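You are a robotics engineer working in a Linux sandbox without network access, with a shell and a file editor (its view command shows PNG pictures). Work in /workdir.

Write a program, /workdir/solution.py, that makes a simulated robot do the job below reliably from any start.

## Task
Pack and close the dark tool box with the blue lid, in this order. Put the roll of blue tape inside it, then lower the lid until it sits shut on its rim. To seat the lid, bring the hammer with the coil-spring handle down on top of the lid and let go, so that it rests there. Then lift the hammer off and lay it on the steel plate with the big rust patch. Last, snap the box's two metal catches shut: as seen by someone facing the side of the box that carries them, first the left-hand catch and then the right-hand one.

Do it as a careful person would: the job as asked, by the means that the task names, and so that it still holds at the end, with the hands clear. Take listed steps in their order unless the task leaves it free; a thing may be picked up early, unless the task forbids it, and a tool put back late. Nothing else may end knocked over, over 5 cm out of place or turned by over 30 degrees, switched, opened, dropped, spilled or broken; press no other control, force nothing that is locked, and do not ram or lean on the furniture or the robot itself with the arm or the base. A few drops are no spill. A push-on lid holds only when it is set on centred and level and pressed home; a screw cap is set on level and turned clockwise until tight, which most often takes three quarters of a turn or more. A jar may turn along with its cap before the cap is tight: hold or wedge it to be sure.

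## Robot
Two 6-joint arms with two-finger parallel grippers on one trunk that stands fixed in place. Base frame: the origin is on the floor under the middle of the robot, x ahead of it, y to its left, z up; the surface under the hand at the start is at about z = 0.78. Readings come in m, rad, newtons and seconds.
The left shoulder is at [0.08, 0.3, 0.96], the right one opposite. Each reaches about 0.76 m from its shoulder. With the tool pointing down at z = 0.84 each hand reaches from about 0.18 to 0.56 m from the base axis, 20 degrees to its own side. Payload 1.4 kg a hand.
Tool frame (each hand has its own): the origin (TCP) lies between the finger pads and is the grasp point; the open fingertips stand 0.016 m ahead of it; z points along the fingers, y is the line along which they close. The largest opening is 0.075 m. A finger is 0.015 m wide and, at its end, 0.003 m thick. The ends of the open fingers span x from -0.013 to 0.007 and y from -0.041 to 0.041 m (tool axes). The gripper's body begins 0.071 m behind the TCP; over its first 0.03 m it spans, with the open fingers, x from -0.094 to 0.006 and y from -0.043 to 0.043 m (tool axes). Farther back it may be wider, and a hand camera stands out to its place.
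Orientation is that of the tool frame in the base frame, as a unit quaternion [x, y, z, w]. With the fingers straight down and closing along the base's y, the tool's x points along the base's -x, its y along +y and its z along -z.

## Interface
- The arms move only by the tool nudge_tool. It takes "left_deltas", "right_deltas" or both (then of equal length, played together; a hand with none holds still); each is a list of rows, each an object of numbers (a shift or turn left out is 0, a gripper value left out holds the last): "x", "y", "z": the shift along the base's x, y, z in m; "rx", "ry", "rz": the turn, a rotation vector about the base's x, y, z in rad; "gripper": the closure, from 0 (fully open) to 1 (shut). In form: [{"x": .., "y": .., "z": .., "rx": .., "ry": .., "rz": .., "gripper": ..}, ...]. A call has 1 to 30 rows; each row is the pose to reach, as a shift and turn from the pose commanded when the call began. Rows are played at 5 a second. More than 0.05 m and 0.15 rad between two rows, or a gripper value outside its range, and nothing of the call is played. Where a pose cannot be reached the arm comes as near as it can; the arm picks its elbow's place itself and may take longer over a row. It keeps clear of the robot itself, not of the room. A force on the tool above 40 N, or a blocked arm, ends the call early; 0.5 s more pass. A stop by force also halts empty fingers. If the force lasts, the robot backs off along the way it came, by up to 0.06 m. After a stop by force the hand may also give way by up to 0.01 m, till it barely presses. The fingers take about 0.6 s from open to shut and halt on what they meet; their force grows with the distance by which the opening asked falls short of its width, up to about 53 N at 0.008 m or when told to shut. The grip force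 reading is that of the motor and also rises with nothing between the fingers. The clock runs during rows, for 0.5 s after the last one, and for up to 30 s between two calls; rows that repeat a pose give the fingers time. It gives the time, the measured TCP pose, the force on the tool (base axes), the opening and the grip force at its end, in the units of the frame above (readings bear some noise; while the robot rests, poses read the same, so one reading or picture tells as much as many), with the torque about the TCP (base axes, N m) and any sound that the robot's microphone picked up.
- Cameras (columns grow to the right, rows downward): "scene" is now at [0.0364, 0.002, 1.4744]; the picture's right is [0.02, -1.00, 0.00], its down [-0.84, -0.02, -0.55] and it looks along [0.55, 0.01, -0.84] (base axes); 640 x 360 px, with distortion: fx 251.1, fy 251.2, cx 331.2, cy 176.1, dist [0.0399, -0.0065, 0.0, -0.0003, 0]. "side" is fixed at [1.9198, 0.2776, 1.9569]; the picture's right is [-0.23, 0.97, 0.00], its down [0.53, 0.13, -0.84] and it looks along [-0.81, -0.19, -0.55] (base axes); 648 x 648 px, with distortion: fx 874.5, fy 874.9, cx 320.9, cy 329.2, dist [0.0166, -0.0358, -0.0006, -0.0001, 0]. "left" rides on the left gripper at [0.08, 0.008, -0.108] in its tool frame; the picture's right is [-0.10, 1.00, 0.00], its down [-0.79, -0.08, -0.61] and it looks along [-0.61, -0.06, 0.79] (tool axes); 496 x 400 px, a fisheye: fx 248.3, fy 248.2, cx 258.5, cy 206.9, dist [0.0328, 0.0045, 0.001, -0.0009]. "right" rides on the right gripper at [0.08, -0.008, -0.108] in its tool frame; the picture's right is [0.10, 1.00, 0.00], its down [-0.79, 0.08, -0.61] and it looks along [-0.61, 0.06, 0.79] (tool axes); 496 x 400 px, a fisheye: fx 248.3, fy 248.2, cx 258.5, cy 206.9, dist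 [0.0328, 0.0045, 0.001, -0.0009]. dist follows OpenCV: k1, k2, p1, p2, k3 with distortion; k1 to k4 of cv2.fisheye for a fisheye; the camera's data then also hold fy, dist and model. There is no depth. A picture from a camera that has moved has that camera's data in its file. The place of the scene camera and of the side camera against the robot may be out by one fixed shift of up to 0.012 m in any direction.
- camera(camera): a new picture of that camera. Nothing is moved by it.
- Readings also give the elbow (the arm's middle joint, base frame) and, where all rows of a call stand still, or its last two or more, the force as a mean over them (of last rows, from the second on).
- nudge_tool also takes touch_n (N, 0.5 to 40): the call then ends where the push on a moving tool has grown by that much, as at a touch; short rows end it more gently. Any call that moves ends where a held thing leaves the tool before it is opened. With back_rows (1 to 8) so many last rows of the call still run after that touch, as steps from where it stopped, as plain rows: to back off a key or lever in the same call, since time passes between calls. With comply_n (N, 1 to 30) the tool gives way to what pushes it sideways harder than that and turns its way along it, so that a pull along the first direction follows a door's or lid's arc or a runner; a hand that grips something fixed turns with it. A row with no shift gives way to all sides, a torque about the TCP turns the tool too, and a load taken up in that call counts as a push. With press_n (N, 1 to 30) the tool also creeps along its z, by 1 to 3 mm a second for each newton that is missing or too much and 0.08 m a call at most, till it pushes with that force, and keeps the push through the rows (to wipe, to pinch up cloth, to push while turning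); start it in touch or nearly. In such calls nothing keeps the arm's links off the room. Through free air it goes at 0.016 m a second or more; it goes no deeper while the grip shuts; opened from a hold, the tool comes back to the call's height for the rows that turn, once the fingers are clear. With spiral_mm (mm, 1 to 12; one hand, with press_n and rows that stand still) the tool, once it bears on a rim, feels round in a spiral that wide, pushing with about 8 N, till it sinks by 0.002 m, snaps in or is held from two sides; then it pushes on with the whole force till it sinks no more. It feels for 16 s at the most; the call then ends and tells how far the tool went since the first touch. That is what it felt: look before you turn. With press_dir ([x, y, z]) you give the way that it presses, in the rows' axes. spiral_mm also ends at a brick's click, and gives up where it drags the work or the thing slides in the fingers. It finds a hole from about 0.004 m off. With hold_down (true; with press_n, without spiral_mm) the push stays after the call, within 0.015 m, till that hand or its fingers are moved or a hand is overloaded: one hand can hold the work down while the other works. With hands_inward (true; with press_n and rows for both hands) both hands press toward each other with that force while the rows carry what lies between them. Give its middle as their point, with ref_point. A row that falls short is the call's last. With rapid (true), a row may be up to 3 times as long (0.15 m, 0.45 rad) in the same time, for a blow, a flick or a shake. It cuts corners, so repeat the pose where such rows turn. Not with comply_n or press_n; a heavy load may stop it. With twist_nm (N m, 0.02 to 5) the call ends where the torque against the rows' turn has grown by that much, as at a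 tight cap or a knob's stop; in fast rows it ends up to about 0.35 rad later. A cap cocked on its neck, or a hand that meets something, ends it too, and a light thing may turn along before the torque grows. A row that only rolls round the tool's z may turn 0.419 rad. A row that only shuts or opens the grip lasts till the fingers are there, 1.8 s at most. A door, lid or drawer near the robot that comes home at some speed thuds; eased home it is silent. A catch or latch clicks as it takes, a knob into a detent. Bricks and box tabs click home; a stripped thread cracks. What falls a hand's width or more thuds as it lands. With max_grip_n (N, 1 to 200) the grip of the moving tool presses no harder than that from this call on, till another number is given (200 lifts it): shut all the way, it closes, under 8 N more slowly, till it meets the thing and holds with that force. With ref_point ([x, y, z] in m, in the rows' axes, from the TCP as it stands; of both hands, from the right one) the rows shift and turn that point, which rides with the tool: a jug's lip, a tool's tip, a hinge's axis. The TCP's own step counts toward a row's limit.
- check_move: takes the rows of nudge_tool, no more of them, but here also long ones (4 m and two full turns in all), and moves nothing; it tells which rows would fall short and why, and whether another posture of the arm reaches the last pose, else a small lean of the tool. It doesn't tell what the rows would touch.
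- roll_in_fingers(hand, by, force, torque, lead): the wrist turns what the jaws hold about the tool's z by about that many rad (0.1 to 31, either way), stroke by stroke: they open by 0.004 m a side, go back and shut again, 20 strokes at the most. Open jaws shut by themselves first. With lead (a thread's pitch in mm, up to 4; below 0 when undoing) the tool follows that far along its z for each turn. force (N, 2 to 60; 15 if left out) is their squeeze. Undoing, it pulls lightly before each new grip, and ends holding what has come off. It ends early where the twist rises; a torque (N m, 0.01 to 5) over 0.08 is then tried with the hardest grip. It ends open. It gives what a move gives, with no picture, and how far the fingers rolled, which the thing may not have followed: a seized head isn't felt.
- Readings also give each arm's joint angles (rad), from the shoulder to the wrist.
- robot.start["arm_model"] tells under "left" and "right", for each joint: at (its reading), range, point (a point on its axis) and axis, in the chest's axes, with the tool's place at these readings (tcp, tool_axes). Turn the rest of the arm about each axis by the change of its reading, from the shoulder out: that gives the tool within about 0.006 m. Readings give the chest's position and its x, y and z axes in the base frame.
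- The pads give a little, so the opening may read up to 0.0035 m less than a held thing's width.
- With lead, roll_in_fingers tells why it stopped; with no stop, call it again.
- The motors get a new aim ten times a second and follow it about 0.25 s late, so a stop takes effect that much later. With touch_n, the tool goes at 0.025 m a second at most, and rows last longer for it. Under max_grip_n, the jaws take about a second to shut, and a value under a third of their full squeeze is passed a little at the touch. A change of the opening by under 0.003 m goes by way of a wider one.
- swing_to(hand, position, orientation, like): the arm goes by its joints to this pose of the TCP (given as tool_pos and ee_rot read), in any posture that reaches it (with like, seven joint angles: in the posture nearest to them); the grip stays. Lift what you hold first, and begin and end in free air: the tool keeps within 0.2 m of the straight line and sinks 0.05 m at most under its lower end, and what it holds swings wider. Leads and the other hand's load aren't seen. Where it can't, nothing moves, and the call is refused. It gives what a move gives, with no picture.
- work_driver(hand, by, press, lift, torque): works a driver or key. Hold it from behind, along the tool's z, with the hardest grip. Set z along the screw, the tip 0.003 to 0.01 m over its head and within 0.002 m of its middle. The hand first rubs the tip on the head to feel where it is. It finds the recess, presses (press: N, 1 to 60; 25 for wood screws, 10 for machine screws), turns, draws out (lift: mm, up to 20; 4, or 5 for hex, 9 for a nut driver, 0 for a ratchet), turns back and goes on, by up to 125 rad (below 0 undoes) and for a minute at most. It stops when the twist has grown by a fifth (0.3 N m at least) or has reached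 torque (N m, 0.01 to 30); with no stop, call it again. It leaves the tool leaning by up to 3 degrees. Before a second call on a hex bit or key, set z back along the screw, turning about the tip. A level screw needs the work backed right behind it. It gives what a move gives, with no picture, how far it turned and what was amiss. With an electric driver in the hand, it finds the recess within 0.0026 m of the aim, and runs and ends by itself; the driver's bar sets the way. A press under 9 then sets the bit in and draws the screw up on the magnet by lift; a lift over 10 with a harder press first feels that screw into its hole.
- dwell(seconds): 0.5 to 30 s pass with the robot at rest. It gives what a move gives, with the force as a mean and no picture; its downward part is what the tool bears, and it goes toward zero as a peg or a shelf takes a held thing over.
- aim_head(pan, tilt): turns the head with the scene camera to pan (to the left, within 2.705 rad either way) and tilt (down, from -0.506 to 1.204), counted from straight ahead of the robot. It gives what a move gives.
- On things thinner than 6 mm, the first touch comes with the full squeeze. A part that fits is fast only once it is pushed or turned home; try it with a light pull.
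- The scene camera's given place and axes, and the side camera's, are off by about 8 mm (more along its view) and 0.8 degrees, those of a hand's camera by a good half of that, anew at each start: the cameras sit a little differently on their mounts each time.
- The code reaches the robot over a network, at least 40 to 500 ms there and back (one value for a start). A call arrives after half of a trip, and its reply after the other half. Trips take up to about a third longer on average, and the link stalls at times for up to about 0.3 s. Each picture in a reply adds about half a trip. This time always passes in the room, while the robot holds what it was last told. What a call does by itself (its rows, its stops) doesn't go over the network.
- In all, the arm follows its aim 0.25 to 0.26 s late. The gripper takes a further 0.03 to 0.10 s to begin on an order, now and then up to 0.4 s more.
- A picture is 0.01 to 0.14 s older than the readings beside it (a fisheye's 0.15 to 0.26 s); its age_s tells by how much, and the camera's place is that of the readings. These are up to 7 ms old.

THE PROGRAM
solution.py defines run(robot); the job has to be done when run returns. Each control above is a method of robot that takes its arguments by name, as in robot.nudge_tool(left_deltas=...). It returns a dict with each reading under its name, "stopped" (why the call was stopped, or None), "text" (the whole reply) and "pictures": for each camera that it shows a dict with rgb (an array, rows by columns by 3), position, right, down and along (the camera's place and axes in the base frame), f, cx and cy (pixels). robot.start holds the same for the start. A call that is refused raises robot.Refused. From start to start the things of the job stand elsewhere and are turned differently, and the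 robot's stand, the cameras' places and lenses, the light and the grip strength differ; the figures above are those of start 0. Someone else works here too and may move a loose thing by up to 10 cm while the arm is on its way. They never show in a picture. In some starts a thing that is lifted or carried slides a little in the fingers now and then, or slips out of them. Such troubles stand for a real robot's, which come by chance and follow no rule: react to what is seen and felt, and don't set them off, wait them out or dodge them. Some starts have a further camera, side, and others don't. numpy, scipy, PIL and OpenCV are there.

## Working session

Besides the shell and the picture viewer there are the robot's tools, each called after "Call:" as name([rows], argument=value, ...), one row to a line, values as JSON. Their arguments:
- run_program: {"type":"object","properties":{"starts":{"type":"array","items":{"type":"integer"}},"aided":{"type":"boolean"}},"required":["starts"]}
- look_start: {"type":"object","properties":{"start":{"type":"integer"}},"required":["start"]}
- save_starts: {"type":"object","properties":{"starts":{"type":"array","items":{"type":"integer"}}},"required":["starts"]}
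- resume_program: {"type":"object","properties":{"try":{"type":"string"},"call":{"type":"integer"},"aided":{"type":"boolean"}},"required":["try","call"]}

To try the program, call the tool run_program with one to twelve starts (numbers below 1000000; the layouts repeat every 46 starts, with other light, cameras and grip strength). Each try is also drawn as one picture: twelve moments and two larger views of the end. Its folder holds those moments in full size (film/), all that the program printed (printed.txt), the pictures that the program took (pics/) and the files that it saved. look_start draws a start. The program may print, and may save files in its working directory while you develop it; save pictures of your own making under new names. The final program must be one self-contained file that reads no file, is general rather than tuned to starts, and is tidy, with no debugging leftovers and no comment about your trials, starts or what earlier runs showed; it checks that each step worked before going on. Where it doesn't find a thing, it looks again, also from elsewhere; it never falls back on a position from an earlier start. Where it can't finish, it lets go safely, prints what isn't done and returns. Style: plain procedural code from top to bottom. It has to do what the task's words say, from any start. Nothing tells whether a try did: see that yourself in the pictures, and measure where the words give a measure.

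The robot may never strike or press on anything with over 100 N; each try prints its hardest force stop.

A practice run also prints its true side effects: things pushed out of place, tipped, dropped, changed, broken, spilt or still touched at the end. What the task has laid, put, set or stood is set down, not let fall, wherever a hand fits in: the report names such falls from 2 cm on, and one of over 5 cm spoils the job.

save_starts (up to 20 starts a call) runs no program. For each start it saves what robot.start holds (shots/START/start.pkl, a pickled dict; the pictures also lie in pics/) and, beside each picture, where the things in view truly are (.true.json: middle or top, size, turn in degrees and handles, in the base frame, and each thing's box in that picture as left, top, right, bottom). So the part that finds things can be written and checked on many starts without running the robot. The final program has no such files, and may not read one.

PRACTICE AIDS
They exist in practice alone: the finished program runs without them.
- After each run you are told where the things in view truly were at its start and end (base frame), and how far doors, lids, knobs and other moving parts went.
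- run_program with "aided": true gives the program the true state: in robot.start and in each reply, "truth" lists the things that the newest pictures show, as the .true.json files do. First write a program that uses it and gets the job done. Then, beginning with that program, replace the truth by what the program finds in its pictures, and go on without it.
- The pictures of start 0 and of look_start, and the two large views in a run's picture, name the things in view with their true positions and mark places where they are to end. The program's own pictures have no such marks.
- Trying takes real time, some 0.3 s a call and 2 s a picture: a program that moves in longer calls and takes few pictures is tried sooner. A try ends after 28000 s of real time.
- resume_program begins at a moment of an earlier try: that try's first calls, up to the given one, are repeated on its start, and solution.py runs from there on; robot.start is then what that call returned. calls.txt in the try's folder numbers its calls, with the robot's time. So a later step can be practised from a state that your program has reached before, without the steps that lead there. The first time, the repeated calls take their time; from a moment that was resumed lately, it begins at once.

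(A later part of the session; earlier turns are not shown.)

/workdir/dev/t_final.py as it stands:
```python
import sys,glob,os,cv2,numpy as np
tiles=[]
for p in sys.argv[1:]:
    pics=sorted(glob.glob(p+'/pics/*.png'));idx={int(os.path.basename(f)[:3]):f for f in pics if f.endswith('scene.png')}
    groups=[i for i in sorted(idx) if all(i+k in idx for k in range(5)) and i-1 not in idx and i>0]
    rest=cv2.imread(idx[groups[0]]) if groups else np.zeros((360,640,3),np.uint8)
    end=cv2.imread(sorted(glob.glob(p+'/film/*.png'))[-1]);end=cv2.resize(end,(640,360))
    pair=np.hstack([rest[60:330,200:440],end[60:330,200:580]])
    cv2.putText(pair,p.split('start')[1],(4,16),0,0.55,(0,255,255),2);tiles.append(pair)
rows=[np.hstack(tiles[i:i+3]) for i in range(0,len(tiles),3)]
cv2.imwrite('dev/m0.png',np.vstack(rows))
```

```bash
cd /workdir; sed -i '143,147s/\btrial\b/mixed/g' dev/src/10_head.py; dev/build.sh; cp solution.py /tmp/final_g.py; diff /tmp/final_f.py solution.py; awk 'length>120' solution.py | wc -l
```

```text
143,145c143,145
<         trial = rows + step * (rows[leaders] - rows + rows[RANDOM.permutation(size)] - rows[RANDOM.permutation(size)])
<         trial = np.clip(np.where(RANDOM.random(rows.shape) < 0.9, trial, rows), low, high)
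<         new = cost(trial)
---
>         mixed = rows + step * (rows[leaders] - rows + rows[RANDOM.permutation(size)] - rows[RANDOM.permutation(size)])
>         mixed = np.clip(np.where(RANDOM.random(rows.shape) < 0.9, mixed, rows), low, high)
>         new = cost(mixed)
147c147
<         rows[better], costs[better] = trial[better], new[better]
---
>         rows[better], costs[better] = mixed[better], new[better]
1423c1423
<     angles = np.linspace(0.45, -0.03, 7)
---
>     angles = [0.45, 0.29, 0.21, 0.13, 0.05, -0.03]
0
```

Call:
run_program(starts=[426971,537263,343393,408488,337105,219439,486612,763857,886956,404470,265277,883934])

```text
start 426971: the program ran to its end; ended at 359 s after 151 calls; force stops 0; side effects: none; picture: runs/042_start426971/film.png
truly, at the start (base frame, m): masking tape middle [0.313, 0.232, 0.792], turned 90.0 degrees; tool box middle [0.52, 0.063, 0.841], turned 180.0 degrees; tool box lid middle [0.52, -0.112, 0.998], turned to 105.0 degrees (shut 0.0, open 105.0); chipping hammer middle [0.47, 0.359, 0.794], turned -180.0 degrees; rusty base plate middle [0.4, -0.358, 0.784], turned 173.0 degrees; left tool box catch middle [0.632, 0.193, 0.879], turned to 90.0 degrees (shut 0.0, open 90.0); right tool box catch middle [0.408, 0.193, 0.879], turned to 90.0 degrees (shut 0.0, open 90.0); fine grinding disc middle [0.498, 0.52, 0.789], turned 120.0 degrees; tube offcut middle [0.51, -0.52, 0.792], turned 110.0 degrees; tube offcut middle [0.595, -0.5, 0.792], turned -170.0 degrees; small bolt middle [0.414, 0.6, 0.784], turned 90.0 degrees; small bolt middle [0.374, 0.6, 0.784], turned 90.0 degrees; tube offcut middle [0.55, -0.585, 0.792], turned 150.0 degrees; wire brush middle [0.65, 0.55, 0.8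], turned 90.0 degrees; fibre sanding disc middle [0.518, 0.681, 0.782], turned 120.0 degrees; fibre sanding disc middle [0.509, 0.691, 0.784], turned 160.0 degrees
truly, at the end (base frame, m): masking tape middle [0.468, 0.051, 0.796], turned 13.0 degrees; tool box middle [0.522, 0.064, 0.842], turned -180.0 degrees; tool box lid middle [0.522, 0.066, 0.947], turned to -0.0 degrees (shut 0.0, open 105.0); chipping hammer middle [0.419, -0.369, 0.8], turned 171.0 degrees; rusty base plate middle [0.4, -0.358, 0.784], turned 173.0 degrees; left tool box catch middle [0.633, 0.179, 0.901], turned to 0.0 degrees (shut 0.0, open 90.0); right tool box catch middle [0.409, 0.177, 0.901], turned to 0.0 degrees (shut 0.0, open 90.0); small bolt middle [0.374, 0.6, 0.784], turned 90.0 degrees; vice jaw middle [0.198, -0.76, 0.85], slid to -0.0 (shut 0.0, open 0.08); small bolt middle [0.414, 0.6, 0.784], turned 90.0 degrees; vice screw bar middle [0.123, -0.76, 0.826], turned to -0.0 degrees (shut 0.0, open 200.0); fine grinding disc middle [0.498, 0.52, 0.789], turned 120.0 degrees; tube offcut middle [0.51, -0.52, 0.792], turned 110.0 degrees; fibre sanding disc middle [0.509, 0.691, 0.784], turned 160.0 degrees; fibre sanding disc middle [0.518, 0.681, 0.782], turned 120.0 degrees; tube offcut middle [0.55, -0.585, 0.792], turned 150.0 degrees
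truly, parts that move: tool box lid turns from 0 (shut) to 105 (open) degrees: 105 at the start, -0 to 105 on the way, -0 at the end; left tool box catch turns from 0 (shut) to 90 (open) degrees: 90 at the start, -0 to 90 on the way, 0 at the end; right tool box catch turns from 0 (shut) to 90 (open) degrees: 90 at the start, -0 to 90 on the way, 0 at the end; vice jaw slides from 0 (shut) to 80 (open) mm: -0 at the start, -0 to -0 on the way, -0 at the end; vice screw bar turns from 0 (shut) to 200 (open) degrees: -0 at the start, -0 to -0 on the way, -0 at the end; spindle lock button slides from 0 (shut) to 4 (open) mm: -0 at the start, -0 to -0 on the way, -0 at the end
Done: find the tool box
Done: put the tape in the box
Done: shut the lid
Done: rest the hammer on the lid
Done: lay the hammer on the plate
Done: get at the catches
Done: snap the left catch
Done: snap the right catch
Done: draw the hands clear

start 537263: the program ran to its end; ended at 502 s after 218 calls; force stops 0; side effects: none; picture: runs/042_start537263/film.png
truly, at the start (base frame, m): masking tape middle [0.308, 0.072, 0.792], turned -47.0 degrees; tool box middle [0.654, 0.052, 0.841], turned 160.0 degrees; tool box lid middle [0.593, -0.112, 0.998], turned to 105.0 degrees (shut 0.0, open 105.0); chipping hammer middle [0.455, 0.354, 0.794], turned -20.0 degrees; rusty base plate middle [0.453, -0.232, 0.784], turned -103.0 degrees; left tool box catch middle [0.804, 0.134, 0.879], turned to 90.0 degrees (shut 0.0, open 90.0); right tool box catch middle [0.594, 0.212, 0.879], turned to 90.0 degrees (shut 0.0, open 90.0); tube offcut middle [0.51, -0.47, 0.792], turned 110.0 degrees; tube offcut middle [0.595, -0.45, 0.792], turned -170.0 degrees; tube offcut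 middle [0.55, -0.535, 0.792], turned 150.0 degrees; fine grinding disc middle [0.498, 0.57, 0.789], turned 120.0 degrees; small bolt middle [0.374, 0.65, 0.784], turned 90.0 degrees; small bolt middle [0.414, 0.65, 0.784], turned 90.0 degrees; offcut tin middle [0.55, -0.67, 0.835], turned 90.0 degrees; coarse grinding disc middle [0.807, 0.333, 0.797], turned -171.0 degrees; wire brush middle [0.65, 0.6, 0.8], turned 90.0 degrees
truly, at the end (base frame, m): masking tape middle [0.654, 0.043, 0.796], turned 6.0 degrees; tool box middle [0.662, 0.042, 0.841], turned -179.0 degrees; tool box lid middle [0.661, 0.044, 0.947], turned to -0.0 degrees (shut 0.0, open 105.0); chipping hammer middle [0.456, -0.225, 0.8], turned -127.0 degrees; rusty base plate middle [0.453, -0.232, 0.784], turned -103.0 degrees; left tool box catch middle [0.771, 0.158, 0.901], turned to 0.0 degrees (shut 0.0, open 90.0); right tool box catch middle [0.547, 0.153, 0.901], turned to 0.0 degrees (shut 0.0, open 90.0); vice jaw middle [0.198, -0.71, 0.85], slid to -0.0 (shut 0.0, open 0.08); vice screw bar middle [0.123, -0.71, 0.826], turned to -0.0 degrees (shut 0.0, open 200.0); small bolt middle [0.374, 0.65, 0.784], turned 90.0 degrees; small bolt middle [0.414, 0.65, 0.784], turned 90.0 degrees; tube offcut middle [0.51, -0.47, 0.792], turned 110.0 degrees; fine grinding disc middle [0.498, 0.57, 0.789], turned 120.0 degrees; tube offcut middle [0.55, -0.535, 0.792], turned 150.0 degrees; offcut tin middle [0.55, -0.67, 0.835], turned 90.0 degrees; fibre sanding disc middle [0.509, 0.741, 0.784], turned 160.0 degrees
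truly, parts that move: tool box lid turns from 0 (shut) to 105 (open) degrees: 105 at the start, -0 to 105 on the way, -0 at the end; left tool box catch turns from 0 (shut) to 90 (open) degrees: 90 at the start, -0 to 90 on the way, 0 at the end; right tool box catch turns from 0 (shut) to 90 (open) degrees: 90 at the start, -0 to 90 on the way, 0 at the end; vice jaw slides from 0 (shut) to 80 (open) mm: -0 at the start, -0 to -0 on the way, -0 at the end; vice screw bar turns from 0 (shut) to 200 (open) degrees: -0 at the start, -0 to -0 on the way, -0 at the end; spindle lock button slides from 0 (shut) to 4 (open) mm: -0 at the start, -0 to -0 on the way, -0 at the end; grinder switch slides from 0 (shut) to 10 (open) mm: -0 at the start, -0 to -0 on the way, -0 at the end
Done: find the tool box
Done: put the tape in the box
Done: shut the lid
Done: rest the hammer on the lid
Done: lay the hammer on the plate
Done: get at the catches
Done: snap the left catch
Done: snap the right catch
Done: draw the hands clear

start 343393: the program ran to its end; ended at 414 s after 157 calls; force stops 0; side effects: none; picture: runs/042_start343393/film.png
truly, at the start (base frame, m): masking tape middle [0.551, 0.137, 0.792], turned 167.0 degrees; tool box middle [0.592, -0.072, 0.841], turned -175.0 degrees; tool box lid middle [0.609, -0.246, 0.998], turned to 105.0 degrees (shut 0.0, open 105.0); chipping hammer middle [0.61, 0.335, 0.794], turned 173.0 degrees; rusty base plate middle [0.648, -0.329, 0.784], turned -67.0 degrees; left tool box catch middle [0.691, 0.068, 0.879], turned to 90.0 degrees (shut 0.0, open 90.0); right tool box catch middle [0.468, 0.046, 0.879], turned to 90.0 degrees (shut 0.0, open 90.0); vice screw bar middle [0.373,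 -0.76, 0.826], turned to -0.0 degrees (shut 0.0, open 200.0); vice jaw middle [0.448, -0.76, 0.85], slid to -0.0 (shut 0.0, open 0.08); small bolt middle [0.624, 0.6, 0.784], turned 90.0 degrees; tube offcut middle [0.76, -0.52, 0.792], turned 110.0 degrees; small bolt middle [0.664, 0.6, 0.784], turned 90.0 degrees; fine grinding disc middle [0.748, 0.52, 0.789], turned 120.0 degrees
truly, at the end (base frame, m): masking tape middle [0.583, -0.083, 0.796], turned -148.0 degrees; tool box middle [0.592, -0.072, 0.841], turned -174.0 degrees; tool box lid middle [0.592, -0.07, 0.947], turned to -0.0 degrees (shut 0.0, open 105.0); chipping hammer middle [0.664, -0.331, 0.8], turned 164.0 degrees; rusty base plate middle [0.648, -0.329, 0.784], turned -67.0 degrees; left tool box catch middle [0.692, 0.053, 0.901], turned to 0.0 degrees (shut 0.0, open 90.0); right tool box catch middle [0.469, 0.03, 0.901], turned to 0.0 degrees (shut 0.0, open 90.0); vice screw bar middle [0.373, -0.76, 0.826], turned to -0.0 degrees (shut 0.0, open 200.0); vice jaw middle [0.448, -0.76, 0.85], slid to -0.0 (shut 0.0, open 0.08); socket switch middle [0.524, 0.745, 0.834], turned to 10.0 degrees (shut -10.0, open 10.0)
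truly, parts that move: tool box lid turns from 0 (shut) to 105 (open) degrees: 105 at the start, -0 to 105 on the way, -0 at the end; left tool box catch turns from 0 (shut) to 90 (open) degrees: 90 at the start, 0 to 90 on the way, 0 at the end; right tool box catch turns from 0 (shut) to 90 (open) degrees: 90 at the start, -0 to 90 on the way, 0 at the end; vice screw bar turns from 0 (shut) to 200 (open) degrees: -0 at the start, -0 to -0 on the way, -0 at the end; vice jaw slides from 0 (shut) to 80 (open) mm: -0 at the start, -0 to -0 on the way, -0 at the end; socket switch turns from -10 (shut) to 10 (open) degrees: 10 at the start, 10 to 10 on the way, 10 at the end; spindle lock button slides from 0 (shut) to 4 (open) mm: -0 at the start, -0 to -0 on the way, -0 at the end
Done: find the tool box
Done: put the tape in the box
Done: shut the lid
Done: rest the hammer on the lid
Done: lay the hammer on the plate
Done: get at the catches
Done: snap the left catch
Done: snap the right catch
Done: draw the hands clear

start 408488: the program ran to its end; ended at 380 s after 154 calls; force stops 0; side effects: none; picture: runs/042_start408488/film.png
truly, at the start (base frame, m): masking tape middle [0.401, 0.227, 0.792], turned -155.0 degrees; tool box middle [0.574, -0.02, 0.841], turned 180.0 degrees; tool box lid middle [0.574, -0.195, 0.998], turned to 105.0 degrees (shut 0.0, open 105.0); chipping hammer middle [0.617, 0.25, 0.794], turned -98.0 degrees; rusty base plate middle [0.494, -0.305, 0.784], turned 168.0 degrees; left tool box catch middle [0.686, 0.11, 0.879], turned to 90.0 degrees (shut 0.0, open 90.0); right tool box catch middle [0.462, 0.11, 0.879], turned to 90.0 degrees (shut 0.0, open 90.0); fine grinding disc middle [0.498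, 0.52, 0.789], turned 120.0 degrees; tube offcut middle [0.51, -0.52, 0.792], turned 110.0 degrees; tube offcut middle [0.595, -0.5, 0.792], turned -170.0 degrees; small bolt middle [0.414, 0.6, 0.784], turned 90.0 degrees; small bolt middle [0.374, 0.6, 0.784], turned 90.0 degrees; tube offcut middle [0.55, -0.585, 0.792], turned 150.0 degrees; wire brush middle [0.65, 0.55, 0.8], turned 90.0 degrees; fibre sanding disc middle [0.518, 0.681, 0.782], turned 120.0 degrees; fibre sanding disc middle [0.509, 0.691, 0.784], turned 160.0 degrees
truly, at the end (base frame, m): masking tape middle [0.56, -0.031, 0.796], turned -168.0 degrees; tool box middle [0.575, -0.02, 0.841], turned -180.0 degrees; tool box lid middle [0.575, -0.018, 0.947], turned to -0.0 degrees (shut 0.0, open 105.0); chipping hammer middle [0.505, -0.31, 0.8], turned 168.0 degrees; rusty base plate middle [0.494, -0.305, 0.784], turned 168.0 degrees; left tool box catch middle [0.686, 0.094, 0.901], turned to 0.0 degrees (shut 0.0, open 90.0); right tool box catch middle [0.462, 0.094, 0.901], turned to 0.1 degrees (shut 0.0, open 90.0); small bolt middle [0.374, 0.6, 0.784], turned 90.0 degrees; socket switch middle [0.274, 0.745, 0.834], turned to 10.0 degrees (shut -10.0, open 10.0); vice jaw middle [0.198, -0.76, 0.85], slid to -0.0 (shut 0.0, open 0.08); small bolt middle [0.414, 0.6, 0.784], turned 90.0 degrees; vice screw bar middle [0.123, -0.76, 0.826], turned to -0.0 degrees (shut 0.0, open 200.0); fine grinding disc middle [0.498, 0.52, 0.789], turned 120.0 degrees; grinder plug middle [0.275, 0.83, 0.842], turned 90.0 degrees; tube offcut middle [0.51, -0.52, 0.792], turned 110.0 degrees; tube offcut middle [0.55, -0.585, 0.792], turned 150.0 degrees
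truly, parts that move: tool box lid turns from 0 (shut) to 105 (open) degrees: 105 at the start, -0 to 105 on the way, -0 at the end; left tool box catch turns from 0 (shut) to 90 (open) degrees: 90 at the start, -0 to 90 on the way, 0 at the end; right tool box catch turns from 0 (shut) to 90 (open) degrees: 90 at the start, 0.1 to 90 on the way, 0.1 at the end; socket switch turns from -10 (shut) to 10 (open) degrees: 10 at the start, 10 to 10 on the way, 10 at the end; vice jaw slides from 0 (shut) to 80 (open) mm: -0 at the start, -0 to -0 on the way, -0 at the end; vice screw bar turns from 0 (shut) to 200 (open) degrees: -0 at the start, -0 to -0 on the way, -0 at the end; spindle lock button slides from 0 (shut) to 4 (open) mm: -0 at the start, -0 to -0 on the way, -0 at the end; grinder switch slides from 0 (shut) to 10 (open) mm: -0 at the start, -0 to -0 on the way, -0 at the end
Done: find the tool box
Done: put the tape in the box
Done: shut the lid
Done: rest the hammer on the lid
Done: lay the hammer on the plate
Done: get at the catches
Done: snap the left catch
Done: snap the right catch
Done: draw the hands clear

start 337105: the program ran to its end; ended at 383 s after 154 calls; force stops 0; side effects: none; picture: runs/042_start337105/film.png
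truly, at the start (base frame, m): masking tape middle [0.313, 0.03, 0.792], turned 90.0 degrees; tool box middle [0.534, -0.19, 0.841], turned 170.0 degrees; tool box lid middle [0.503, -0.362, 0.998], turned to 105.0 degrees (shut 0.0, open 105.0); chipping hammer middle [0.405, 0.224, 0.794], turned -177.0 degrees; rusty base plate middle [0.367, -0.52, 0.784], turned 114.0 degrees; left tool box catch middle [0.667, -0.082, 0.879], turned to 90.0 degrees (shut 0.0, open 90.0); right tool box catch middle [0.447, -0.043, 0.879], turned to 90.0 degrees (shut 0.0, open 90.0); fine grinding disc middle [0.498, 0.47, 0.789], turned 120.0 degrees; small bolt middle [0.414, 0.55, 0.784], turned 90.0 degrees; small bolt middle [0.374, 0.55, 0.784], turned 90.0 degrees; wire brush middle [0.65, 0.5, 0.8], turned 90.0 degrees; fibre sanding disc middle [0.518, 0.631, 0.782], turned 120.0 degrees; fibre sanding disc middle [0.509, 0.641, 0.784], turned 160.0 degrees; tube offcut middle [0.595, -0.55, 0.792], turned -170.0 degrees; tube offcut middle [0.51, -0.57, 0.792], turned 110.0 degrees; flat file middle [0.73, 0.508, 0.789], turned 90.0 degrees
truly, at the end (base frame, m): masking tape middle [0.477, -0.201, 0.796], turned 2.0 degrees; tool box middle [0.534, -0.192, 0.841], turned 170.0 degrees; tool box lid middle [0.534, -0.19, 0.947], turned to -0.0 degrees (shut 0.0, open 105.0); chipping hammer middle [0.371, -0.546, 0.801], turned 104.0 degrees; rusty base plate middle [0.367, -0.52, 0.784], turned 114.0 degrees; left tool box catch middle [0.664, -0.099, 0.901], turned to 0.0 degrees (shut 0.0, open 90.0); right tool box catch middle [0.444, -0.06, 0.901], turned to 0.0 degrees (shut 0.0, open 90.0); small bolt middle [0.374, 0.55, 0.784], turned 90.0 degrees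; small bolt middle [0.414, 0.55, 0.784], turned 90.0 degrees; vice jaw middle [0.198, -0.81, 0.85], slid to -0.0 (shut 0.0, open 0.08); vice screw bar middle [0.123, -0.81, 0.826], turned to -0.0 degrees (shut 0.0, open 200.0); fine grinding disc middle [0.498, 0.47, 0.789], turned 120.0 degrees; tube offcut middle [0.51, -0.57, 0.792], turned 110.0 degrees; fibre sanding disc middle [0.509, 0.641, 0.784], turned 160.0 degrees; fibre sanding disc middle [0.518, 0.631, 0.782], turned 120.0 degrees; tube offcut middle [0.55, -0.635, 0.792], turned 150.0 degrees
truly, parts that move: tool box lid turns from 0 (shut) to 105 (open) degrees: 105 at the start, -0 to 105 on the way, -0 at the end; left tool box catch turns from 0 (shut) to 90 (open) degrees: 90 at the start, -0 to 90 on the way, 0 at the end; right tool box catch turns from 0 (shut) to 90 (open) degrees: 90 at the start, -0 to 90 on the way, 0 at the end; vice jaw slides from 0 (shut) to 80 (open) mm: -0 at the start, -0 to -0 on the way, -0 at the end; vice screw bar turns from 0 (shut) to 200 (open) degrees: -0 at the start, -0 to -0 on the way, -0 at the end; socket switch turns from -10 (shut) to 10 (open) degrees: 10 at the start, 10 to 10 on the way, 10 at the end; spindle lock button slides from 0 (shut) to 4 (open) mm: -0 at the start, -0 to -0 on the way, -0 at the end
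Done: find the tool box
Done: put the tape in the box
Done: shut the lid
Done: rest the hammer on the lid
Done: lay the hammer on the plate
Done: get at the catches
Done: snap the left catch
Done: snap the right catch
Done: draw the hands clear

start 219439: the program ran to its end; ended at 458 s after 186 calls; force stops 0; side effects: none; picture: runs/042_start219439/film.png
truly, at the start (base frame, m): masking tape middle [0.311, 0.18, 0.792], turned -155.0 degrees; tool box middle [0.683, -0.066, 0.841], turned -166.0 degrees; tool box lid middle [0.725, -0.235, 0.998], turned to 105.0 degrees (shut 0.0, open 105.0); chipping hammer middle [0.652, 0.247, 0.794], turned -83.0 degrees; rusty base plate middle [0.501, -0.391, 0.784], turned 17.0 degrees; left tool box catch middle [0.76, 0.087, 0.879], turned to 90.0 degrees (shut 0.0, open 90.0); right tool box catch middle [0.543, 0.033, 0.879], turned to 90.0 degrees (shut 0.0, open 90.0); fine grinding disc middle [0.548, 0.52, 0.789], turned 120.0 degrees; small bolt middle [0.424, 0.6, 0.784], turned 90.0 degrees; small bolt middle [0.464, 0.6, 0.784], turned 90.0 degrees; tube offcut middle [0.56, -0.52, 0.792], turned 110.0 degrees; tube offcut middle [0.645, -0.5, 0.792], turned -170.0 degrees; tube offcut middle [0.6, -0.585, 0.792], turned 150.0 degrees; wire brush middle [0.7, 0.55, 0.8], turned 90.0 degrees; fibre sanding disc middle [0.568, 0.681, 0.782], turned 120.0 degrees; fibre sanding disc middle [0.559, 0.691, 0.784], turned 160.0 degrees
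truly, at the end (base frame, m): masking tape middle [0.673, -0.066, 0.796], turned 159.0 degrees; tool box middle [0.683, -0.069, 0.841], turned -166.0 degrees; tool box lid middle [0.683, -0.067, 0.947], turned to -0.0 degrees (shut 0.0, open 105.0); chipping hammer middle [0.531, -0.39, 0.801], turned -176.0 degrees; rusty base plate middle [0.501, -0.391, 0.784], turned 17.0 degrees; left tool box catch middle [0.764, 0.069, 0.901], turned to 0.0 degrees (shut 0.0, open 90.0); right tool box catch middle [0.547, 0.014, 0.901], turned to 0.0 degrees (shut 0.0, open 90.0); vice jaw middle [0.248, -0.76, 0.85], slid to -0.0 (shut 0.0, open 0.08); vice screw bar middle [0.173, -0.76, 0.826], turned to -0.0 degrees (shut 0.0, open 200.0); small bolt middle [0.424, 0.6, 0.784], turned 90.0 degrees; small bolt middle [0.464, 0.6, 0.784], turned 90.0 degrees; tube offcut middle [0.56, -0.52, 0.792], turned 110.0 degrees; fine grinding disc middle [0.548, 0.52, 0.789], turned 120.0 degrees; tube offcut middle [0.6, -0.585, 0.792], turned 150.0 degrees
truly, parts that move: tool box lid turns from 0 (shut) to 105 (open) degrees: 105 at the start, -0 to 105 on the way, -0 at the end; left tool box catch turns from 0 (shut) to 90 (open) degrees: 90 at the start, -0 to 90 on the way, 0 at the end; right tool box catch turns from 0 (shut) to 90 (open) degrees: 90 at the start, -0 to 90 on the way, 0 at the end; vice jaw slides from 0 (shut) to 80 (open) mm: -0 at the start, -0 to -0 on the way, -0 at the end; vice screw bar turns from 0 (shut) to 200 (open) degrees: -0 at the start, -0 to -0 on the way, -0 at the end; spindle lock button slides from 0 (shut) to 4 (open) mm: -0 at the start, -0 to -0 on the way, -0 at the end; socket switch turns from -10 (shut) to 10 (open) degrees: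 10 at the start, 10 to 10 on the way, 10 at the end; grinder switch slides from 0 (shut) to 10 (open) mm: -0 at the start, -0 to -0 on the way, -0 at the end
Done: find the tool box
Trouble, trying to put the tape in the box: the tape isn't where it was
Done: put the tape in the box
Done: shut the lid
Done: rest the hammer on the lid
Done: lay the hammer on the plate
Done: get at the catches
Done: snap the left catch
Done: snap the right catch
Done: draw the hands clear

start 486612: the program ran to its end; ended at 397 s after 153 calls; force stops 0; side effects: none; picture: runs/042_start486612/film.png
truly, at the start (base frame, m): masking tape middle [0.278, 0.07, 0.792], turned -121.0 degrees; tool box middle [0.533, -0.156, 0.841], turned 179.0 degrees; tool box lid middle [0.529, -0.331, 0.998], turned to 105.0 degrees (shut 0.0, open 105.0); chipping hammer middle [0.53, 0.226, 0.794], turned -180.0 degrees; rusty base plate middle [0.387, -0.394, 0.784], turned 39.0 degrees; left tool box catch middle [0.648, -0.029, 0.879], turned to 90.0 degrees (shut 0.0, open 90.0); right tool box catch middle [0.424, -0.024, 0.879], turned to 90.0 degrees (shut 0.0, open 90.0); fine grinding disc middle [0.498, 0.47, 0.789], turned 120.0 degrees; small bolt middle [0.414, 0.55, 0.784], turned 90.0 degrees; small bolt middle [0.374, 0.55, 0.784], turned 90.0 degrees; wire brush middle [0.65, 0.5, 0.8], turned 90.0 degrees; fibre sanding disc middle [0.518, 0.631, 0.782], turned 120.0 degrees; fibre sanding disc middle [0.509, 0.641, 0.784], turned 160.0 degrees; tube offcut middle [0.595, -0.55, 0.792], turned -170.0 degrees; tube offcut middle [0.51, -0.57, 0.792], turned 110.0 degrees; flat file middle [0.73, 0.508, 0.789], turned 90.0 degrees
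truly, at the end (base frame, m): masking tape middle [0.489, -0.14, 0.796], turned -180.0 degrees; tool box middle [0.533, -0.156, 0.841], turned 179.0 degrees; tool box lid middle [0.533, -0.154, 0.947], turned to -0.0 degrees (shut 0.0, open 105.0); chipping hammer middle [0.41, -0.39, 0.801], turned -151.0 degrees; rusty base plate middle [0.387, -0.394, 0.784], turned 39.0 degrees; left tool box catch middle [0.648, -0.045, 0.901], turned to 0.0 degrees (shut 0.0, open 90.0); right tool box catch middle [0.424, -0.039, 0.901], turned to 0.1 degrees (shut 0.0, open 90.0); socket switch middle [0.274, 0.695, 0.834], turned to 10.0 degrees (shut -10.0, open 10.0); small bolt middle [0.374, 0.55, 0.784], turned 90.0 degrees; small bolt middle [0.414, 0.55, 0.784], turned 90.0 degrees; grinder plug middle [0.275, 0.78, 0.842], turned 90.0 degrees; vice jaw middle [0.198, -0.81, 0.85], slid to -0.0 (shut 0.0, open 0.08); vice screw bar middle [0.123, -0.81, 0.826], turned to -0.0 degrees (shut 0.0, open 200.0); fine grinding disc middle [0.498, 0.47, 0.789], turned 120.0 degrees; tube offcut middle [0.51, -0.57, 0.792], turned 110.0 degrees; fibre sanding disc middle [0.509, 0.641, 0.784], turned 160.0 degrees
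truly, parts that move: tool box lid turns from 0 (shut) to 105 (open) degrees: 105 at the start, -0 to 105 on the way, -0 at the end; left tool box catch turns from 0 (shut) to 90 (open) degrees: 90 at the start, -0 to 90 on the way, 0 at the end; right tool box catch turns from 0 (shut) to 90 (open) degrees: 90 at the start, 0.1 to 90 on the way, 0.1 at the end; socket switch turns from -10 (shut) to 10 (open) degrees: 10 at the start, 10 to 10 on the way, 10 at the end; vice jaw slides from 0 (shut) to 80 (open) mm: -0 at the start, -0 to -0 on the way, -0 at the end; vice screw bar turns from 0 (shut) to 200 (open) degrees: -0 at the start, -0 to -0 on the way, -0 at the end; spindle lock button slides from 0 (shut) to 4 (open) mm: -0 at the start, -0 to -0 on the way, -0 at the end
Done: find the tool box
Done: put the tape in the box
Done: shut the lid
Done: rest the hammer on the lid
Done: lay the hammer on the plate
Done: get at the catches
Done: snap the left catch
Done: snap the right catch
Done: draw the hands clear

start 763857: the program ran to its end; ended at 375 s after 152 calls; force stops 0; side effects: none; picture: runs/042_start763857/film.png
truly, at the start (base frame, m): masking tape middle [0.293, 0.1, 0.792], turned 90.0 degrees; tool box middle [0.501, -0.07, 0.841], turned 180.0 degrees; tool box lid middle [0.501, -0.245, 0.998], turned to 105.0 degrees (shut 0.0, open 105.0); chipping hammer middle [0.407, 0.265, 0.794], turned -167.0 degrees; rusty base plate middle [0.461, -0.337, 0.784], turned -29.0 degrees; left tool box catch middle [0.613, 0.06, 0.879], turned to 90.0 degrees (shut 0.0, open 90.0); right tool box catch middle [0.389, 0.06, 0.879], turned to 90.0 degrees (shut 0.0, open 90.0); fine grinding disc middle [0.448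, 0.47, 0.789], turned 120.0 degrees; tube offcut middle [0.46, -0.57, 0.792], turned 110.0 degrees; tube offcut middle [0.545, -0.55, 0.792], turned -170.0 degrees; small bolt middle [0.364, 0.55, 0.784], turned 90.0 degrees; tube offcut middle [0.5, -0.635, 0.792], turned 150.0 degrees; small bolt middle [0.324, 0.55, 0.784], turned 90.0 degrees; wire brush middle [0.6, 0.5, 0.8], turned 90.0 degrees; fibre sanding disc middle [0.468, 0.631, 0.782], turned 120.0 degrees; fibre sanding disc middle [0.459, 0.641, 0.784], turned 160.0 degrees
truly, at the end (base frame, m): masking tape middle [0.467, -0.09, 0.796], turned 14.0 degrees; tool box middle [0.498, -0.073, 0.841], turned 179.0 degrees; tool box lid middle [0.498, -0.071, 0.947], turned to -0.0 degrees (shut 0.0, open 105.0); chipping hammer middle [0.49, -0.355, 0.801], turned 162.0 degrees; rusty base plate middle [0.461, -0.337, 0.784], turned -29.0 degrees; left tool box catch middle [0.612, 0.039, 0.901], turned to 0.0 degrees (shut 0.0, open 90.0); right tool box catch middle [0.388, 0.043, 0.901], turned to 0.1 degrees (shut 0.0, open 90.0); socket switch middle [0.224, 0.695, 0.834], turned to 10.0 degrees (shut -10.0, open 10.0); small bolt middle [0.324, 0.55, 0.784], turned 90.0 degrees; small bolt middle [0.364, 0.55, 0.784], turned 90.0 degrees; grinder plug middle [0.225, 0.78, 0.842], turned 90.0 degrees; fine grinding disc middle [0.448, 0.47, 0.789], turned 120.0 degrees; tube offcut middle [0.46, -0.57, 0.792], turned 110.0 degrees; vice jaw middle [0.148, -0.81, 0.85], slid to -0.0 (shut 0.0, open 0.08); fibre sanding disc middle [0.459, 0.641, 0.784], turned 160.0 degrees; fibre sanding disc middle [0.468, 0.631, 0.782], turned 120.0 degrees
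truly, parts that move: tool box lid turns from 0 (shut) to 105 (open) degrees: 105 at the start, -0 to 105 on the way, -0 at the end; left tool box catch turns from 0 (shut) to 90 (open) degrees: 90 at the start, -0 to 90 on the way, 0 at the end; right tool box catch turns from 0 (shut) to 90 (open) degrees: 90 at the start, 0.1 to 90 on the way, 0.1 at the end; socket switch turns from -10 (shut) to 10 (open) degrees: 10 at the start, 10 to 10 on the way, 10 at the end; vice jaw slides from 0 (shut) to 80 (open) mm: -0 at the start, -0 to -0 on the way, -0 at the end; spindle lock button slides from 0 (shut) to 4 (open) mm: -0 at the start, -0 to -0 on the way, -0 at the end
Done: find the tool box
Done: put the tape in the box
Done: shut the lid
Done: rest the hammer on the lid
Done: lay the hammer on the plate
Done: get at the catches
Done: snap the left catch
Done: snap the right catch
Done: draw the hands clear

start 886956: the program ran to its end; ended at 438 s after 184 calls; force stops 0; side effects: none; picture: runs/042_start886956/film.png
truly, at the start (base frame, m): masking tape middle [0.399, 0.15, 0.792], turned 90.0 degrees; tool box middle [0.614, -0.067, 0.841], turned 171.0 degrees; tool box lid middle [0.585, -0.239, 0.998], turned to 105.0 degrees (shut 0.0, open 105.0); chipping hammer middle [0.585, 0.264, 0.794], turned 90.0 degrees; rusty base plate middle [0.39, -0.383, 0.784], turned 121.0 degrees; left tool box catch middle [0.746, 0.042, 0.879], turned to 90.0 degrees (shut 0.0, open 90.0); right tool box catch middle [0.525, 0.079, 0.879], turned to 90.0 degrees (shut 0.0, open 90.0); fine grinding disc middle [0.548, 0.52, 0.789], turned 120.0 degrees; small bolt middle [0.424, 0.6, 0.784], turned 90.0 degrees; small bolt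 middle [0.464, 0.6, 0.784], turned 90.0 degrees; tube offcut middle [0.56, -0.52, 0.792], turned 110.0 degrees; tube offcut middle [0.645, -0.5, 0.792], turned -170.0 degrees; tube offcut middle [0.6, -0.585, 0.792], turned 150.0 degrees; wire brush middle [0.7, 0.55, 0.8], turned 90.0 degrees; fibre sanding disc middle [0.568, 0.681, 0.782], turned 120.0 degrees; fibre sanding disc middle [0.559, 0.691, 0.784], turned 160.0 degrees
truly, at the end (base frame, m): masking tape middle [0.628, -0.072, 0.796], turned 17.0 degrees; tool box middle [0.616, -0.065, 0.841], turned 171.0 degrees; tool box lid middle [0.617, -0.064, 0.947], turned to -0.0 degrees (shut 0.0, open 105.0); chipping hammer middle [0.402, -0.401, 0.8], turned 119.0 degrees; rusty base plate middle [0.39, -0.383, 0.784], turned 121.0 degrees; left tool box catch middle [0.745, 0.03, 0.901], turned to 0.0 degrees (shut 0.0, open 90.0); right tool box catch middle [0.523, 0.064, 0.901], turned to 0.0 degrees (shut 0.0, open 90.0); vice jaw middle [0.248, -0.76, 0.85], slid to -0.0 (shut 0.0, open 0.08); socket switch middle [0.324, 0.745, 0.834], turned to 10.0 degrees (shut -10.0, open 10.0); vice screw bar middle [0.173, -0.76, 0.826], turned to -0.0 degrees (shut 0.0, open 200.0); small bolt middle [0.424, 0.6, 0.784], turned 90.0 degrees; small bolt middle [0.464, 0.6, 0.784], turned 90.0 degrees; fine grinding disc middle [0.548, 0.52, 0.789], turned 120.0 degrees; tube offcut middle [0.56, -0.52, 0.792], turned 110.0 degrees; fibre sanding disc middle [0.559, 0.691, 0.784], turned 160.0 degrees; fibre sanding disc middle [0.568, 0.681, 0.782], turned 120.0 degrees
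truly, parts that move: tool box lid turns from 0 (shut) to 105 (open) degrees: 105 at the start, -0 to 105 on the way, -0 at the end; left tool box catch turns from 0 (shut) to 90 (open) degrees: 90 at the start, -0 to 90 on the way, 0 at the end; right tool box catch turns from 0 (shut) to 90 (open) degrees: 90 at the start, -0 to 90 on the way, 0 at the end; socket switch turns from -10 (shut) to 10 (open) degrees: 10 at the start, 10 to 10 on the way, 10 at the end; vice jaw slides from 0 (shut) to 80 (open) mm: -0 at the start, -0 to -0 on the way, -0 at the end; vice screw bar turns from 0 (shut) to 200 (open) degrees: -0 at the start, -0 to -0 on the way, -0 at the end; spindle lock button slides from 0 (shut) to 4 (open) mm: -0 at the start, -0 to -0 on the way, -0 at the end; grinder switch slides from 0 (shut) to 10 (open) mm: -0 at the start, -0 to -0 on the way, -0 at the end
Done: find the tool box
Done: put the tape in the box
Done: shut the lid
Done: rest the hammer on the lid
Done: lay the hammer on the plate
Done: get at the catches
Done: snap the left catch
Done: snap the right catch
Done: draw the hands clear

start 404470: the program ran to its end; ended at 355 s after 157 calls; force stops 0; side effects: none; picture: runs/042_start404470/film.png
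truly, at the start (base frame, m): masking tape middle [0.391, 0.25, 0.792], turned 90.0 degrees; tool box middle [0.576, 0.04, 0.841], turned -177.0 degrees; tool box lid middle [0.585, -0.134, 0.998], turned to 105.0 degrees (shut 0.0, open 105.0); chipping hammer middle [0.558, 0.321, 0.794], turned 86.0 degrees; rusty base plate middle [0.53, -0.33, 0.784], turned -104.0 degrees; left tool box catch middle [0.681, 0.175, 0.879], turned to 90.0 degrees (shut 0.0, open 90.0); right tool box catch middle [0.457, 0.163, 0.879], turned to 90.0 degrees (shut 0.0, open 90.0); tube offcut middle [0.66, -0.42, 0.792], turned 110.0 degrees; vice jaw middle [0.348, -0.66, 0.85], slid to -0.0 (shut 0.0, open 0.08); tube offcut middle [0.7, -0.485, 0.792], turned 150.0 degrees; tube offcut middle [0.745, -0.4, 0.792], turned -170.0 degrees; vice screw bar middle [0.273, -0.66, 0.826], turned to -0.0 degrees (shut 0.0, open 200.0); fine grinding disc middle [0.648, 0.62, 0.789], turned 120.0 degrees; small bolt middle [0.524, 0.7, 0.784], turned 90.0 degrees; small bolt middle [0.564, 0.7, 0.784], turned 90.0 degrees; offcut tin middle [0.7, -0.62, 0.835], turned 90.0 degrees
truly, at the end (base frame, m): masking tape middle [0.571, 0.025, 0.796], turned 57.0 degrees; tool box middle [0.576, 0.04, 0.841], turned -177.0 degrees; tool box lid middle [0.576, 0.042, 0.947], turned to -0.0 degrees (shut 0.0, open 105.0); chipping hammer middle [0.535, -0.343, 0.8], turned 86.0 degrees; rusty base plate middle [0.53, -0.33, 0.784], turned -104.0 degrees; left tool box catch middle [0.682, 0.16, 0.901], turned to 0.0 degrees (shut 0.0, open 90.0); right tool box catch middle [0.458, 0.148, 0.901], turned to 0.1 degrees (shut 0.0, open 90.0); vice screw bar middle [0.273, -0.66, 0.826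], turned to -0.0 degrees (shut 0.0, open 200.0); vice jaw middle [0.348, -0.66, 0.85], slid to -0.0 (shut 0.0, open 0.08); small bolt middle [0.524, 0.7, 0.784], turned 90.0 degrees
truly, parts that move: tool box lid turns from 0 (shut) to 105 (open) degrees: 105 at the start, -0 to 105 on the way, -0 at the end; left tool box catch turns from 0 (shut) to 90 (open) degrees: 90 at the start, -0 to 90 on the way, 0 at the end; right tool box catch turns from 0 (shut) to 90 (open) degrees: 90 at the start, 0.1 to 90 on the way, 0.1 at the end; vice jaw slides from 0 (shut) to 80 (open) mm: -0 at the start, -0 to -0 on the way, -0 at the end; vice screw bar turns from 0 (shut) to 200 (open) degrees: -0 at the start, -0 to -0 on the way, -0 at the end
Done: find the tool box
Done: put the tape in the box
Done: shut the lid
Done: rest the hammer on the lid
Done: lay the hammer on the plate
Done: get at the catches
Done: snap the left catch
Done: snap the right catch
Done: draw the hands clear

start 265277: the program ran to its end; ended at 451 s after 181 calls; force stops 0; side effects: none; picture: runs/042_start265277/film.png
truly, at the start (base frame, m): masking tape middle [0.321, 0.151, 0.792], turned -157.0 degrees; tool box middle [0.577, -0.07, 0.841], turned 180.0 degrees; tool box lid middle [0.577, -0.245, 0.998], turned to 105.0 degrees (shut 0.0, open 105.0); chipping hammer middle [0.572, 0.204, 0.794], turned -86.0 degrees; rusty base plate middle [0.376, -0.347, 0.784], turned -91.0 degrees; left tool box catch middle [0.689, 0.06, 0.879], turned to 90.0 degrees (shut 0.0, open 90.0); right tool box catch middle [0.465, 0.06, 0.879], turned to 90.0 degrees (shut 0.0, open 90.0); fine grinding disc middle [0.498, 0.47, 0.789], turned 120.0 degrees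; tube offcut middle [0.51, -0.57, 0.792], turned 110.0 degrees; small bolt middle [0.374, 0.55, 0.784], turned 90.0 degrees; small bolt middle [0.414, 0.55, 0.784], turned 90.0 degrees; tube offcut middle [0.595, -0.55, 0.792], turned -170.0 degrees; tube offcut middle [0.55, -0.635, 0.792], turned 150.0 degrees; wire brush middle [0.65, 0.5, 0.8], turned 90.0 degrees; fibre sanding disc middle [0.518, 0.631, 0.782], turned 120.0 degrees; fibre sanding disc middle [0.509, 0.641, 0.784], turned 160.0 degrees
truly, at the end (base frame, m): masking tape middle [0.571, -0.094, 0.796], turned 155.0 degrees; tool box middle [0.577, -0.07, 0.841], turned 180.0 degrees; tool box lid middle [0.577, -0.068, 0.947], turned to -0.0 degrees (shut 0.0, open 105.0); chipping hammer middle [0.388, -0.374, 0.8], turned 130.0 degrees; rusty base plate middle [0.376, -0.347, 0.784], turned -91.0 degrees; left tool box catch middle [0.69, 0.044, 0.901], turned to 0.0 degrees (shut 0.0, open 90.0); right tool box catch middle [0.466, 0.045, 0.901], turned to 0.0 degrees (shut 0.0, open 90.0); socket switch middle [0.274, 0.695, 0.834], turned to 10.0 degrees (shut -10.0, open 10.0); small bolt middle [0.374, 0.55, 0.784], turned 90.0 degrees; grinder plug middle [0.275, 0.78, 0.842], turned 90.0 degrees; small bolt middle [0.414, 0.55, 0.784], turned 90.0 degrees; vice jaw middle [0.198, -0.81, 0.85], slid to -0.0 (shut 0.0, open 0.08); vice screw bar middle [0.123, -0.81, 0.826], turned to -0.0 degrees (shut 0.0, open 200.0); tube offcut middle [0.51, -0.57, 0.792], turned 110.0 degrees; fine grinding disc middle [0.498, 0.47, 0.789], turned 120.0 degrees; fibre sanding disc middle [0.509, 0.641, 0.784], turned 160.0 degrees
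truly, parts that move: tool box lid turns from 0 (shut) to 105 (open) degrees: 105 at the start, -0 to 105 on the way, -0 at the end; left tool box catch turns from 0 (shut) to 90 (open) degrees: 90 at the start, -0 to 90 on the way, 0 at the end; right tool box catch turns from 0 (shut) to 90 (open) degrees: 90 at the start, -0 to 90 on the way, 0 at the end; socket switch turns from -10 (shut) to 10 (open) degrees: 10 at the start, 10 to 10 on the way, 10 at the end; vice jaw slides from 0 (shut) to 80 (open) mm: -0 at the start, -0 to -0 on the way, -0 at the end; vice screw bar turns from 0 (shut) to 200 (open) degrees: -0 at the start, -0 to -0 on the way, -0 at the end; spindle lock button slides from 0 (shut) to 4 (open) mm: -0 at the start, -0 to -0 on the way, -0 at the end; grinder switch slides from 0 (shut) to 10 (open) mm: -0 at the start, -0 to -0 on the way, -0 at the end
Done: find the tool box
Done: put the tape in the box
Done: shut the lid
Done: rest the hammer on the lid
Done: lay the hammer on the plate
Done: get at the catches
Done: snap the left catch
Done: snap the right catch
Done: draw the hands clear

start 883934: the program ran to its end; ended at 390 s after 158 calls; force stops 0; side effects: none; picture: runs/042_start883934/film.png
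truly, at the start (base frame, m): masking tape middle [0.342, 0.1, 0.792], turned 90.0 degrees; tool box middle [0.549, -0.07, 0.841], turned 180.0 degrees; tool box lid middle [0.549, -0.245, 0.998], turned to 105.0 degrees (shut 0.0, open 105.0); chipping hammer middle [0.577, 0.201, 0.794], turned -137.0 degrees; rusty base plate middle [0.518, -0.288, 0.784], turned 33.0 degrees; left tool box catch middle [0.661, 0.06, 0.879], turned to 90.0 degrees (shut 0.0, open 90.0); right tool box catch middle [0.437, 0.06, 0.879], turned to 90.0 degrees (shut 0.0, open 90.0); small bolt middle [0.474, 0.55, 0.784], turned 90.0 degrees; fine grinding disc middle [0.598, 0.47, 0.789], turned 120.0 degrees; small bolt middle [0.514, 0.55, 0.784], turned 90.0 degrees; tube offcut middle [0.695, -0.55, 0.792], turned -170.0 degrees; tube offcut middle [0.65, -0.635, 0.792], turned 150.0 degrees; fibre sanding disc middle [0.618, 0.631, 0.782], turned 120.0 degrees; fibre sanding disc middle [0.609, 0.641, 0.784], turned 160.0 degrees; vice jaw middle [0.298, -0.81, 0.85], slid to -0.0 (shut 0.0, open 0.08); wire brush middle [0.75, 0.5, 0.8], turned 90.0 degrees
truly, at the end (base frame, m): masking tape middle [0.537, -0.089, 0.796], turned 42.0 degrees; tool box middle [0.547, -0.071, 0.841], turned 180.0 degrees; tool box lid middle [0.547, -0.069, 0.947], turned to -0.0 degrees (shut 0.0, open 105.0); chipping hammer middle [0.549, -0.285, 0.801], turned -158.0 degrees; rusty base plate middle [0.518, -0.288, 0.784], turned 33.0 degrees; left tool box catch middle [0.66, 0.042, 0.901], turned to 0.0 degrees (shut 0.0, open 90.0); right tool box catch middle [0.436, 0.044, 0.901], turned to 0.1 degrees (shut 0.0, open 90.0); socket switch middle [0.374, 0.695, 0.834], turned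 to 10.0 degrees (shut -10.0, open 10.0); small bolt middle [0.474, 0.55, 0.784], turned 90.0 degrees; grinder plug middle [0.375, 0.78, 0.842], turned 90.0 degrees; vice jaw middle [0.298, -0.81, 0.85], slid to -0.0 (shut 0.0, open 0.08); vice screw bar middle [0.223, -0.81, 0.826], turned to -0.0 degrees (shut 0.0, open 200.0); small bolt middle [0.514, 0.55, 0.784], turned 90.0 degrees; fine grinding disc middle [0.598, 0.47, 0.789], turned 120.0 degrees
truly, parts that move: tool box lid turns from 0 (shut) to 105 (open) degrees: 105 at the start, -0 to 105 on the way, -0 at the end; left tool box catch turns from 0 (shut) to 90 (open) degrees: 90 at the start, -0 to 90 on the way, 0 at the end; right tool box catch turns from 0 (shut) to 90 (open) degrees: 90 at the start, 0.1 to 90 on the way, 0.1 at the end; vice jaw slides from 0 (shut) to 80 (open) mm: -0 at the start, -0 to -0 on the way, -0 at the end; vice screw bar turns from 0 (shut) to 200 (open) degrees: -0 at the start, -0 to -0 on the way, -0 at the end; socket switch turns from -10 (shut) to 10 (open) degrees: 10 at the start, 10 to 10 on the way, 10 at the end
Done: find the tool box
Done: put the tape in the box
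Done: shut the lid
Done: rest the hammer on the lid
Done: lay the hammer on the plate
Done: get at the catches
Done: snap the left catch
Done: snap the right catch
Done: draw the hands clear
```

```bash
cd /workdir && cmp solution.py /tmp/final_g.py && echo same && wc -l solution.py && python3 dev/t_final.py runs/042_start* && ls -la dev/m0.png && ls runs/042_start219439 runs/042_start219439/pics | head -60 && cat runs/042_start219439/printed.txt | head -40
```

```text
same
1607 solution.py
-rw-r--r-- 1 agent agent 3070799 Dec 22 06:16 dev/m0.png
runs/042_start219439:
calls.txt
film
film.png
pics
printed.txt
solution.py

runs/042_start219439/pics:
000_left.json
000_left.png
000_right.json
000_right.png
000_scene.json
000_scene.png
000_side.json
000_side.png
001_left.json
001_left.png
002_right.json
002_right.png
003_scene.json
003_scene.png
007_scene.json
007_scene.png
010_left.json
010_left.png
012_scene.json
012_scene.png
013_scene.json
013_scene.png
018_right.json
018_right.png
020_right.json
020_right.png
034_right.json
034_right.png
044_right.json
044_right.png
045_right.json
045_right.png
048_scene.json
048_scene.png
049_scene.json
049_scene.png
050_scene.json
050_scene.png
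054_right.json
054_right.png
077_scene.json
077_scene.png
078_scene.json
078_scene.png
079_scene.json
079_scene.png
083_left.json
083_left.png
085_left.json
085_left.png
097_left.json
Done: find the tool box
Trouble, trying to put the tape in the box: the tape isn't where it was
Done: put the tape in the box
Done: shut the lid
Done: rest the hammer on the lid
Done: lay the hammer on the plate
Done: get at the catches
Done: snap the left catch
Done: snap the right catch
Done: draw the hands clear
```

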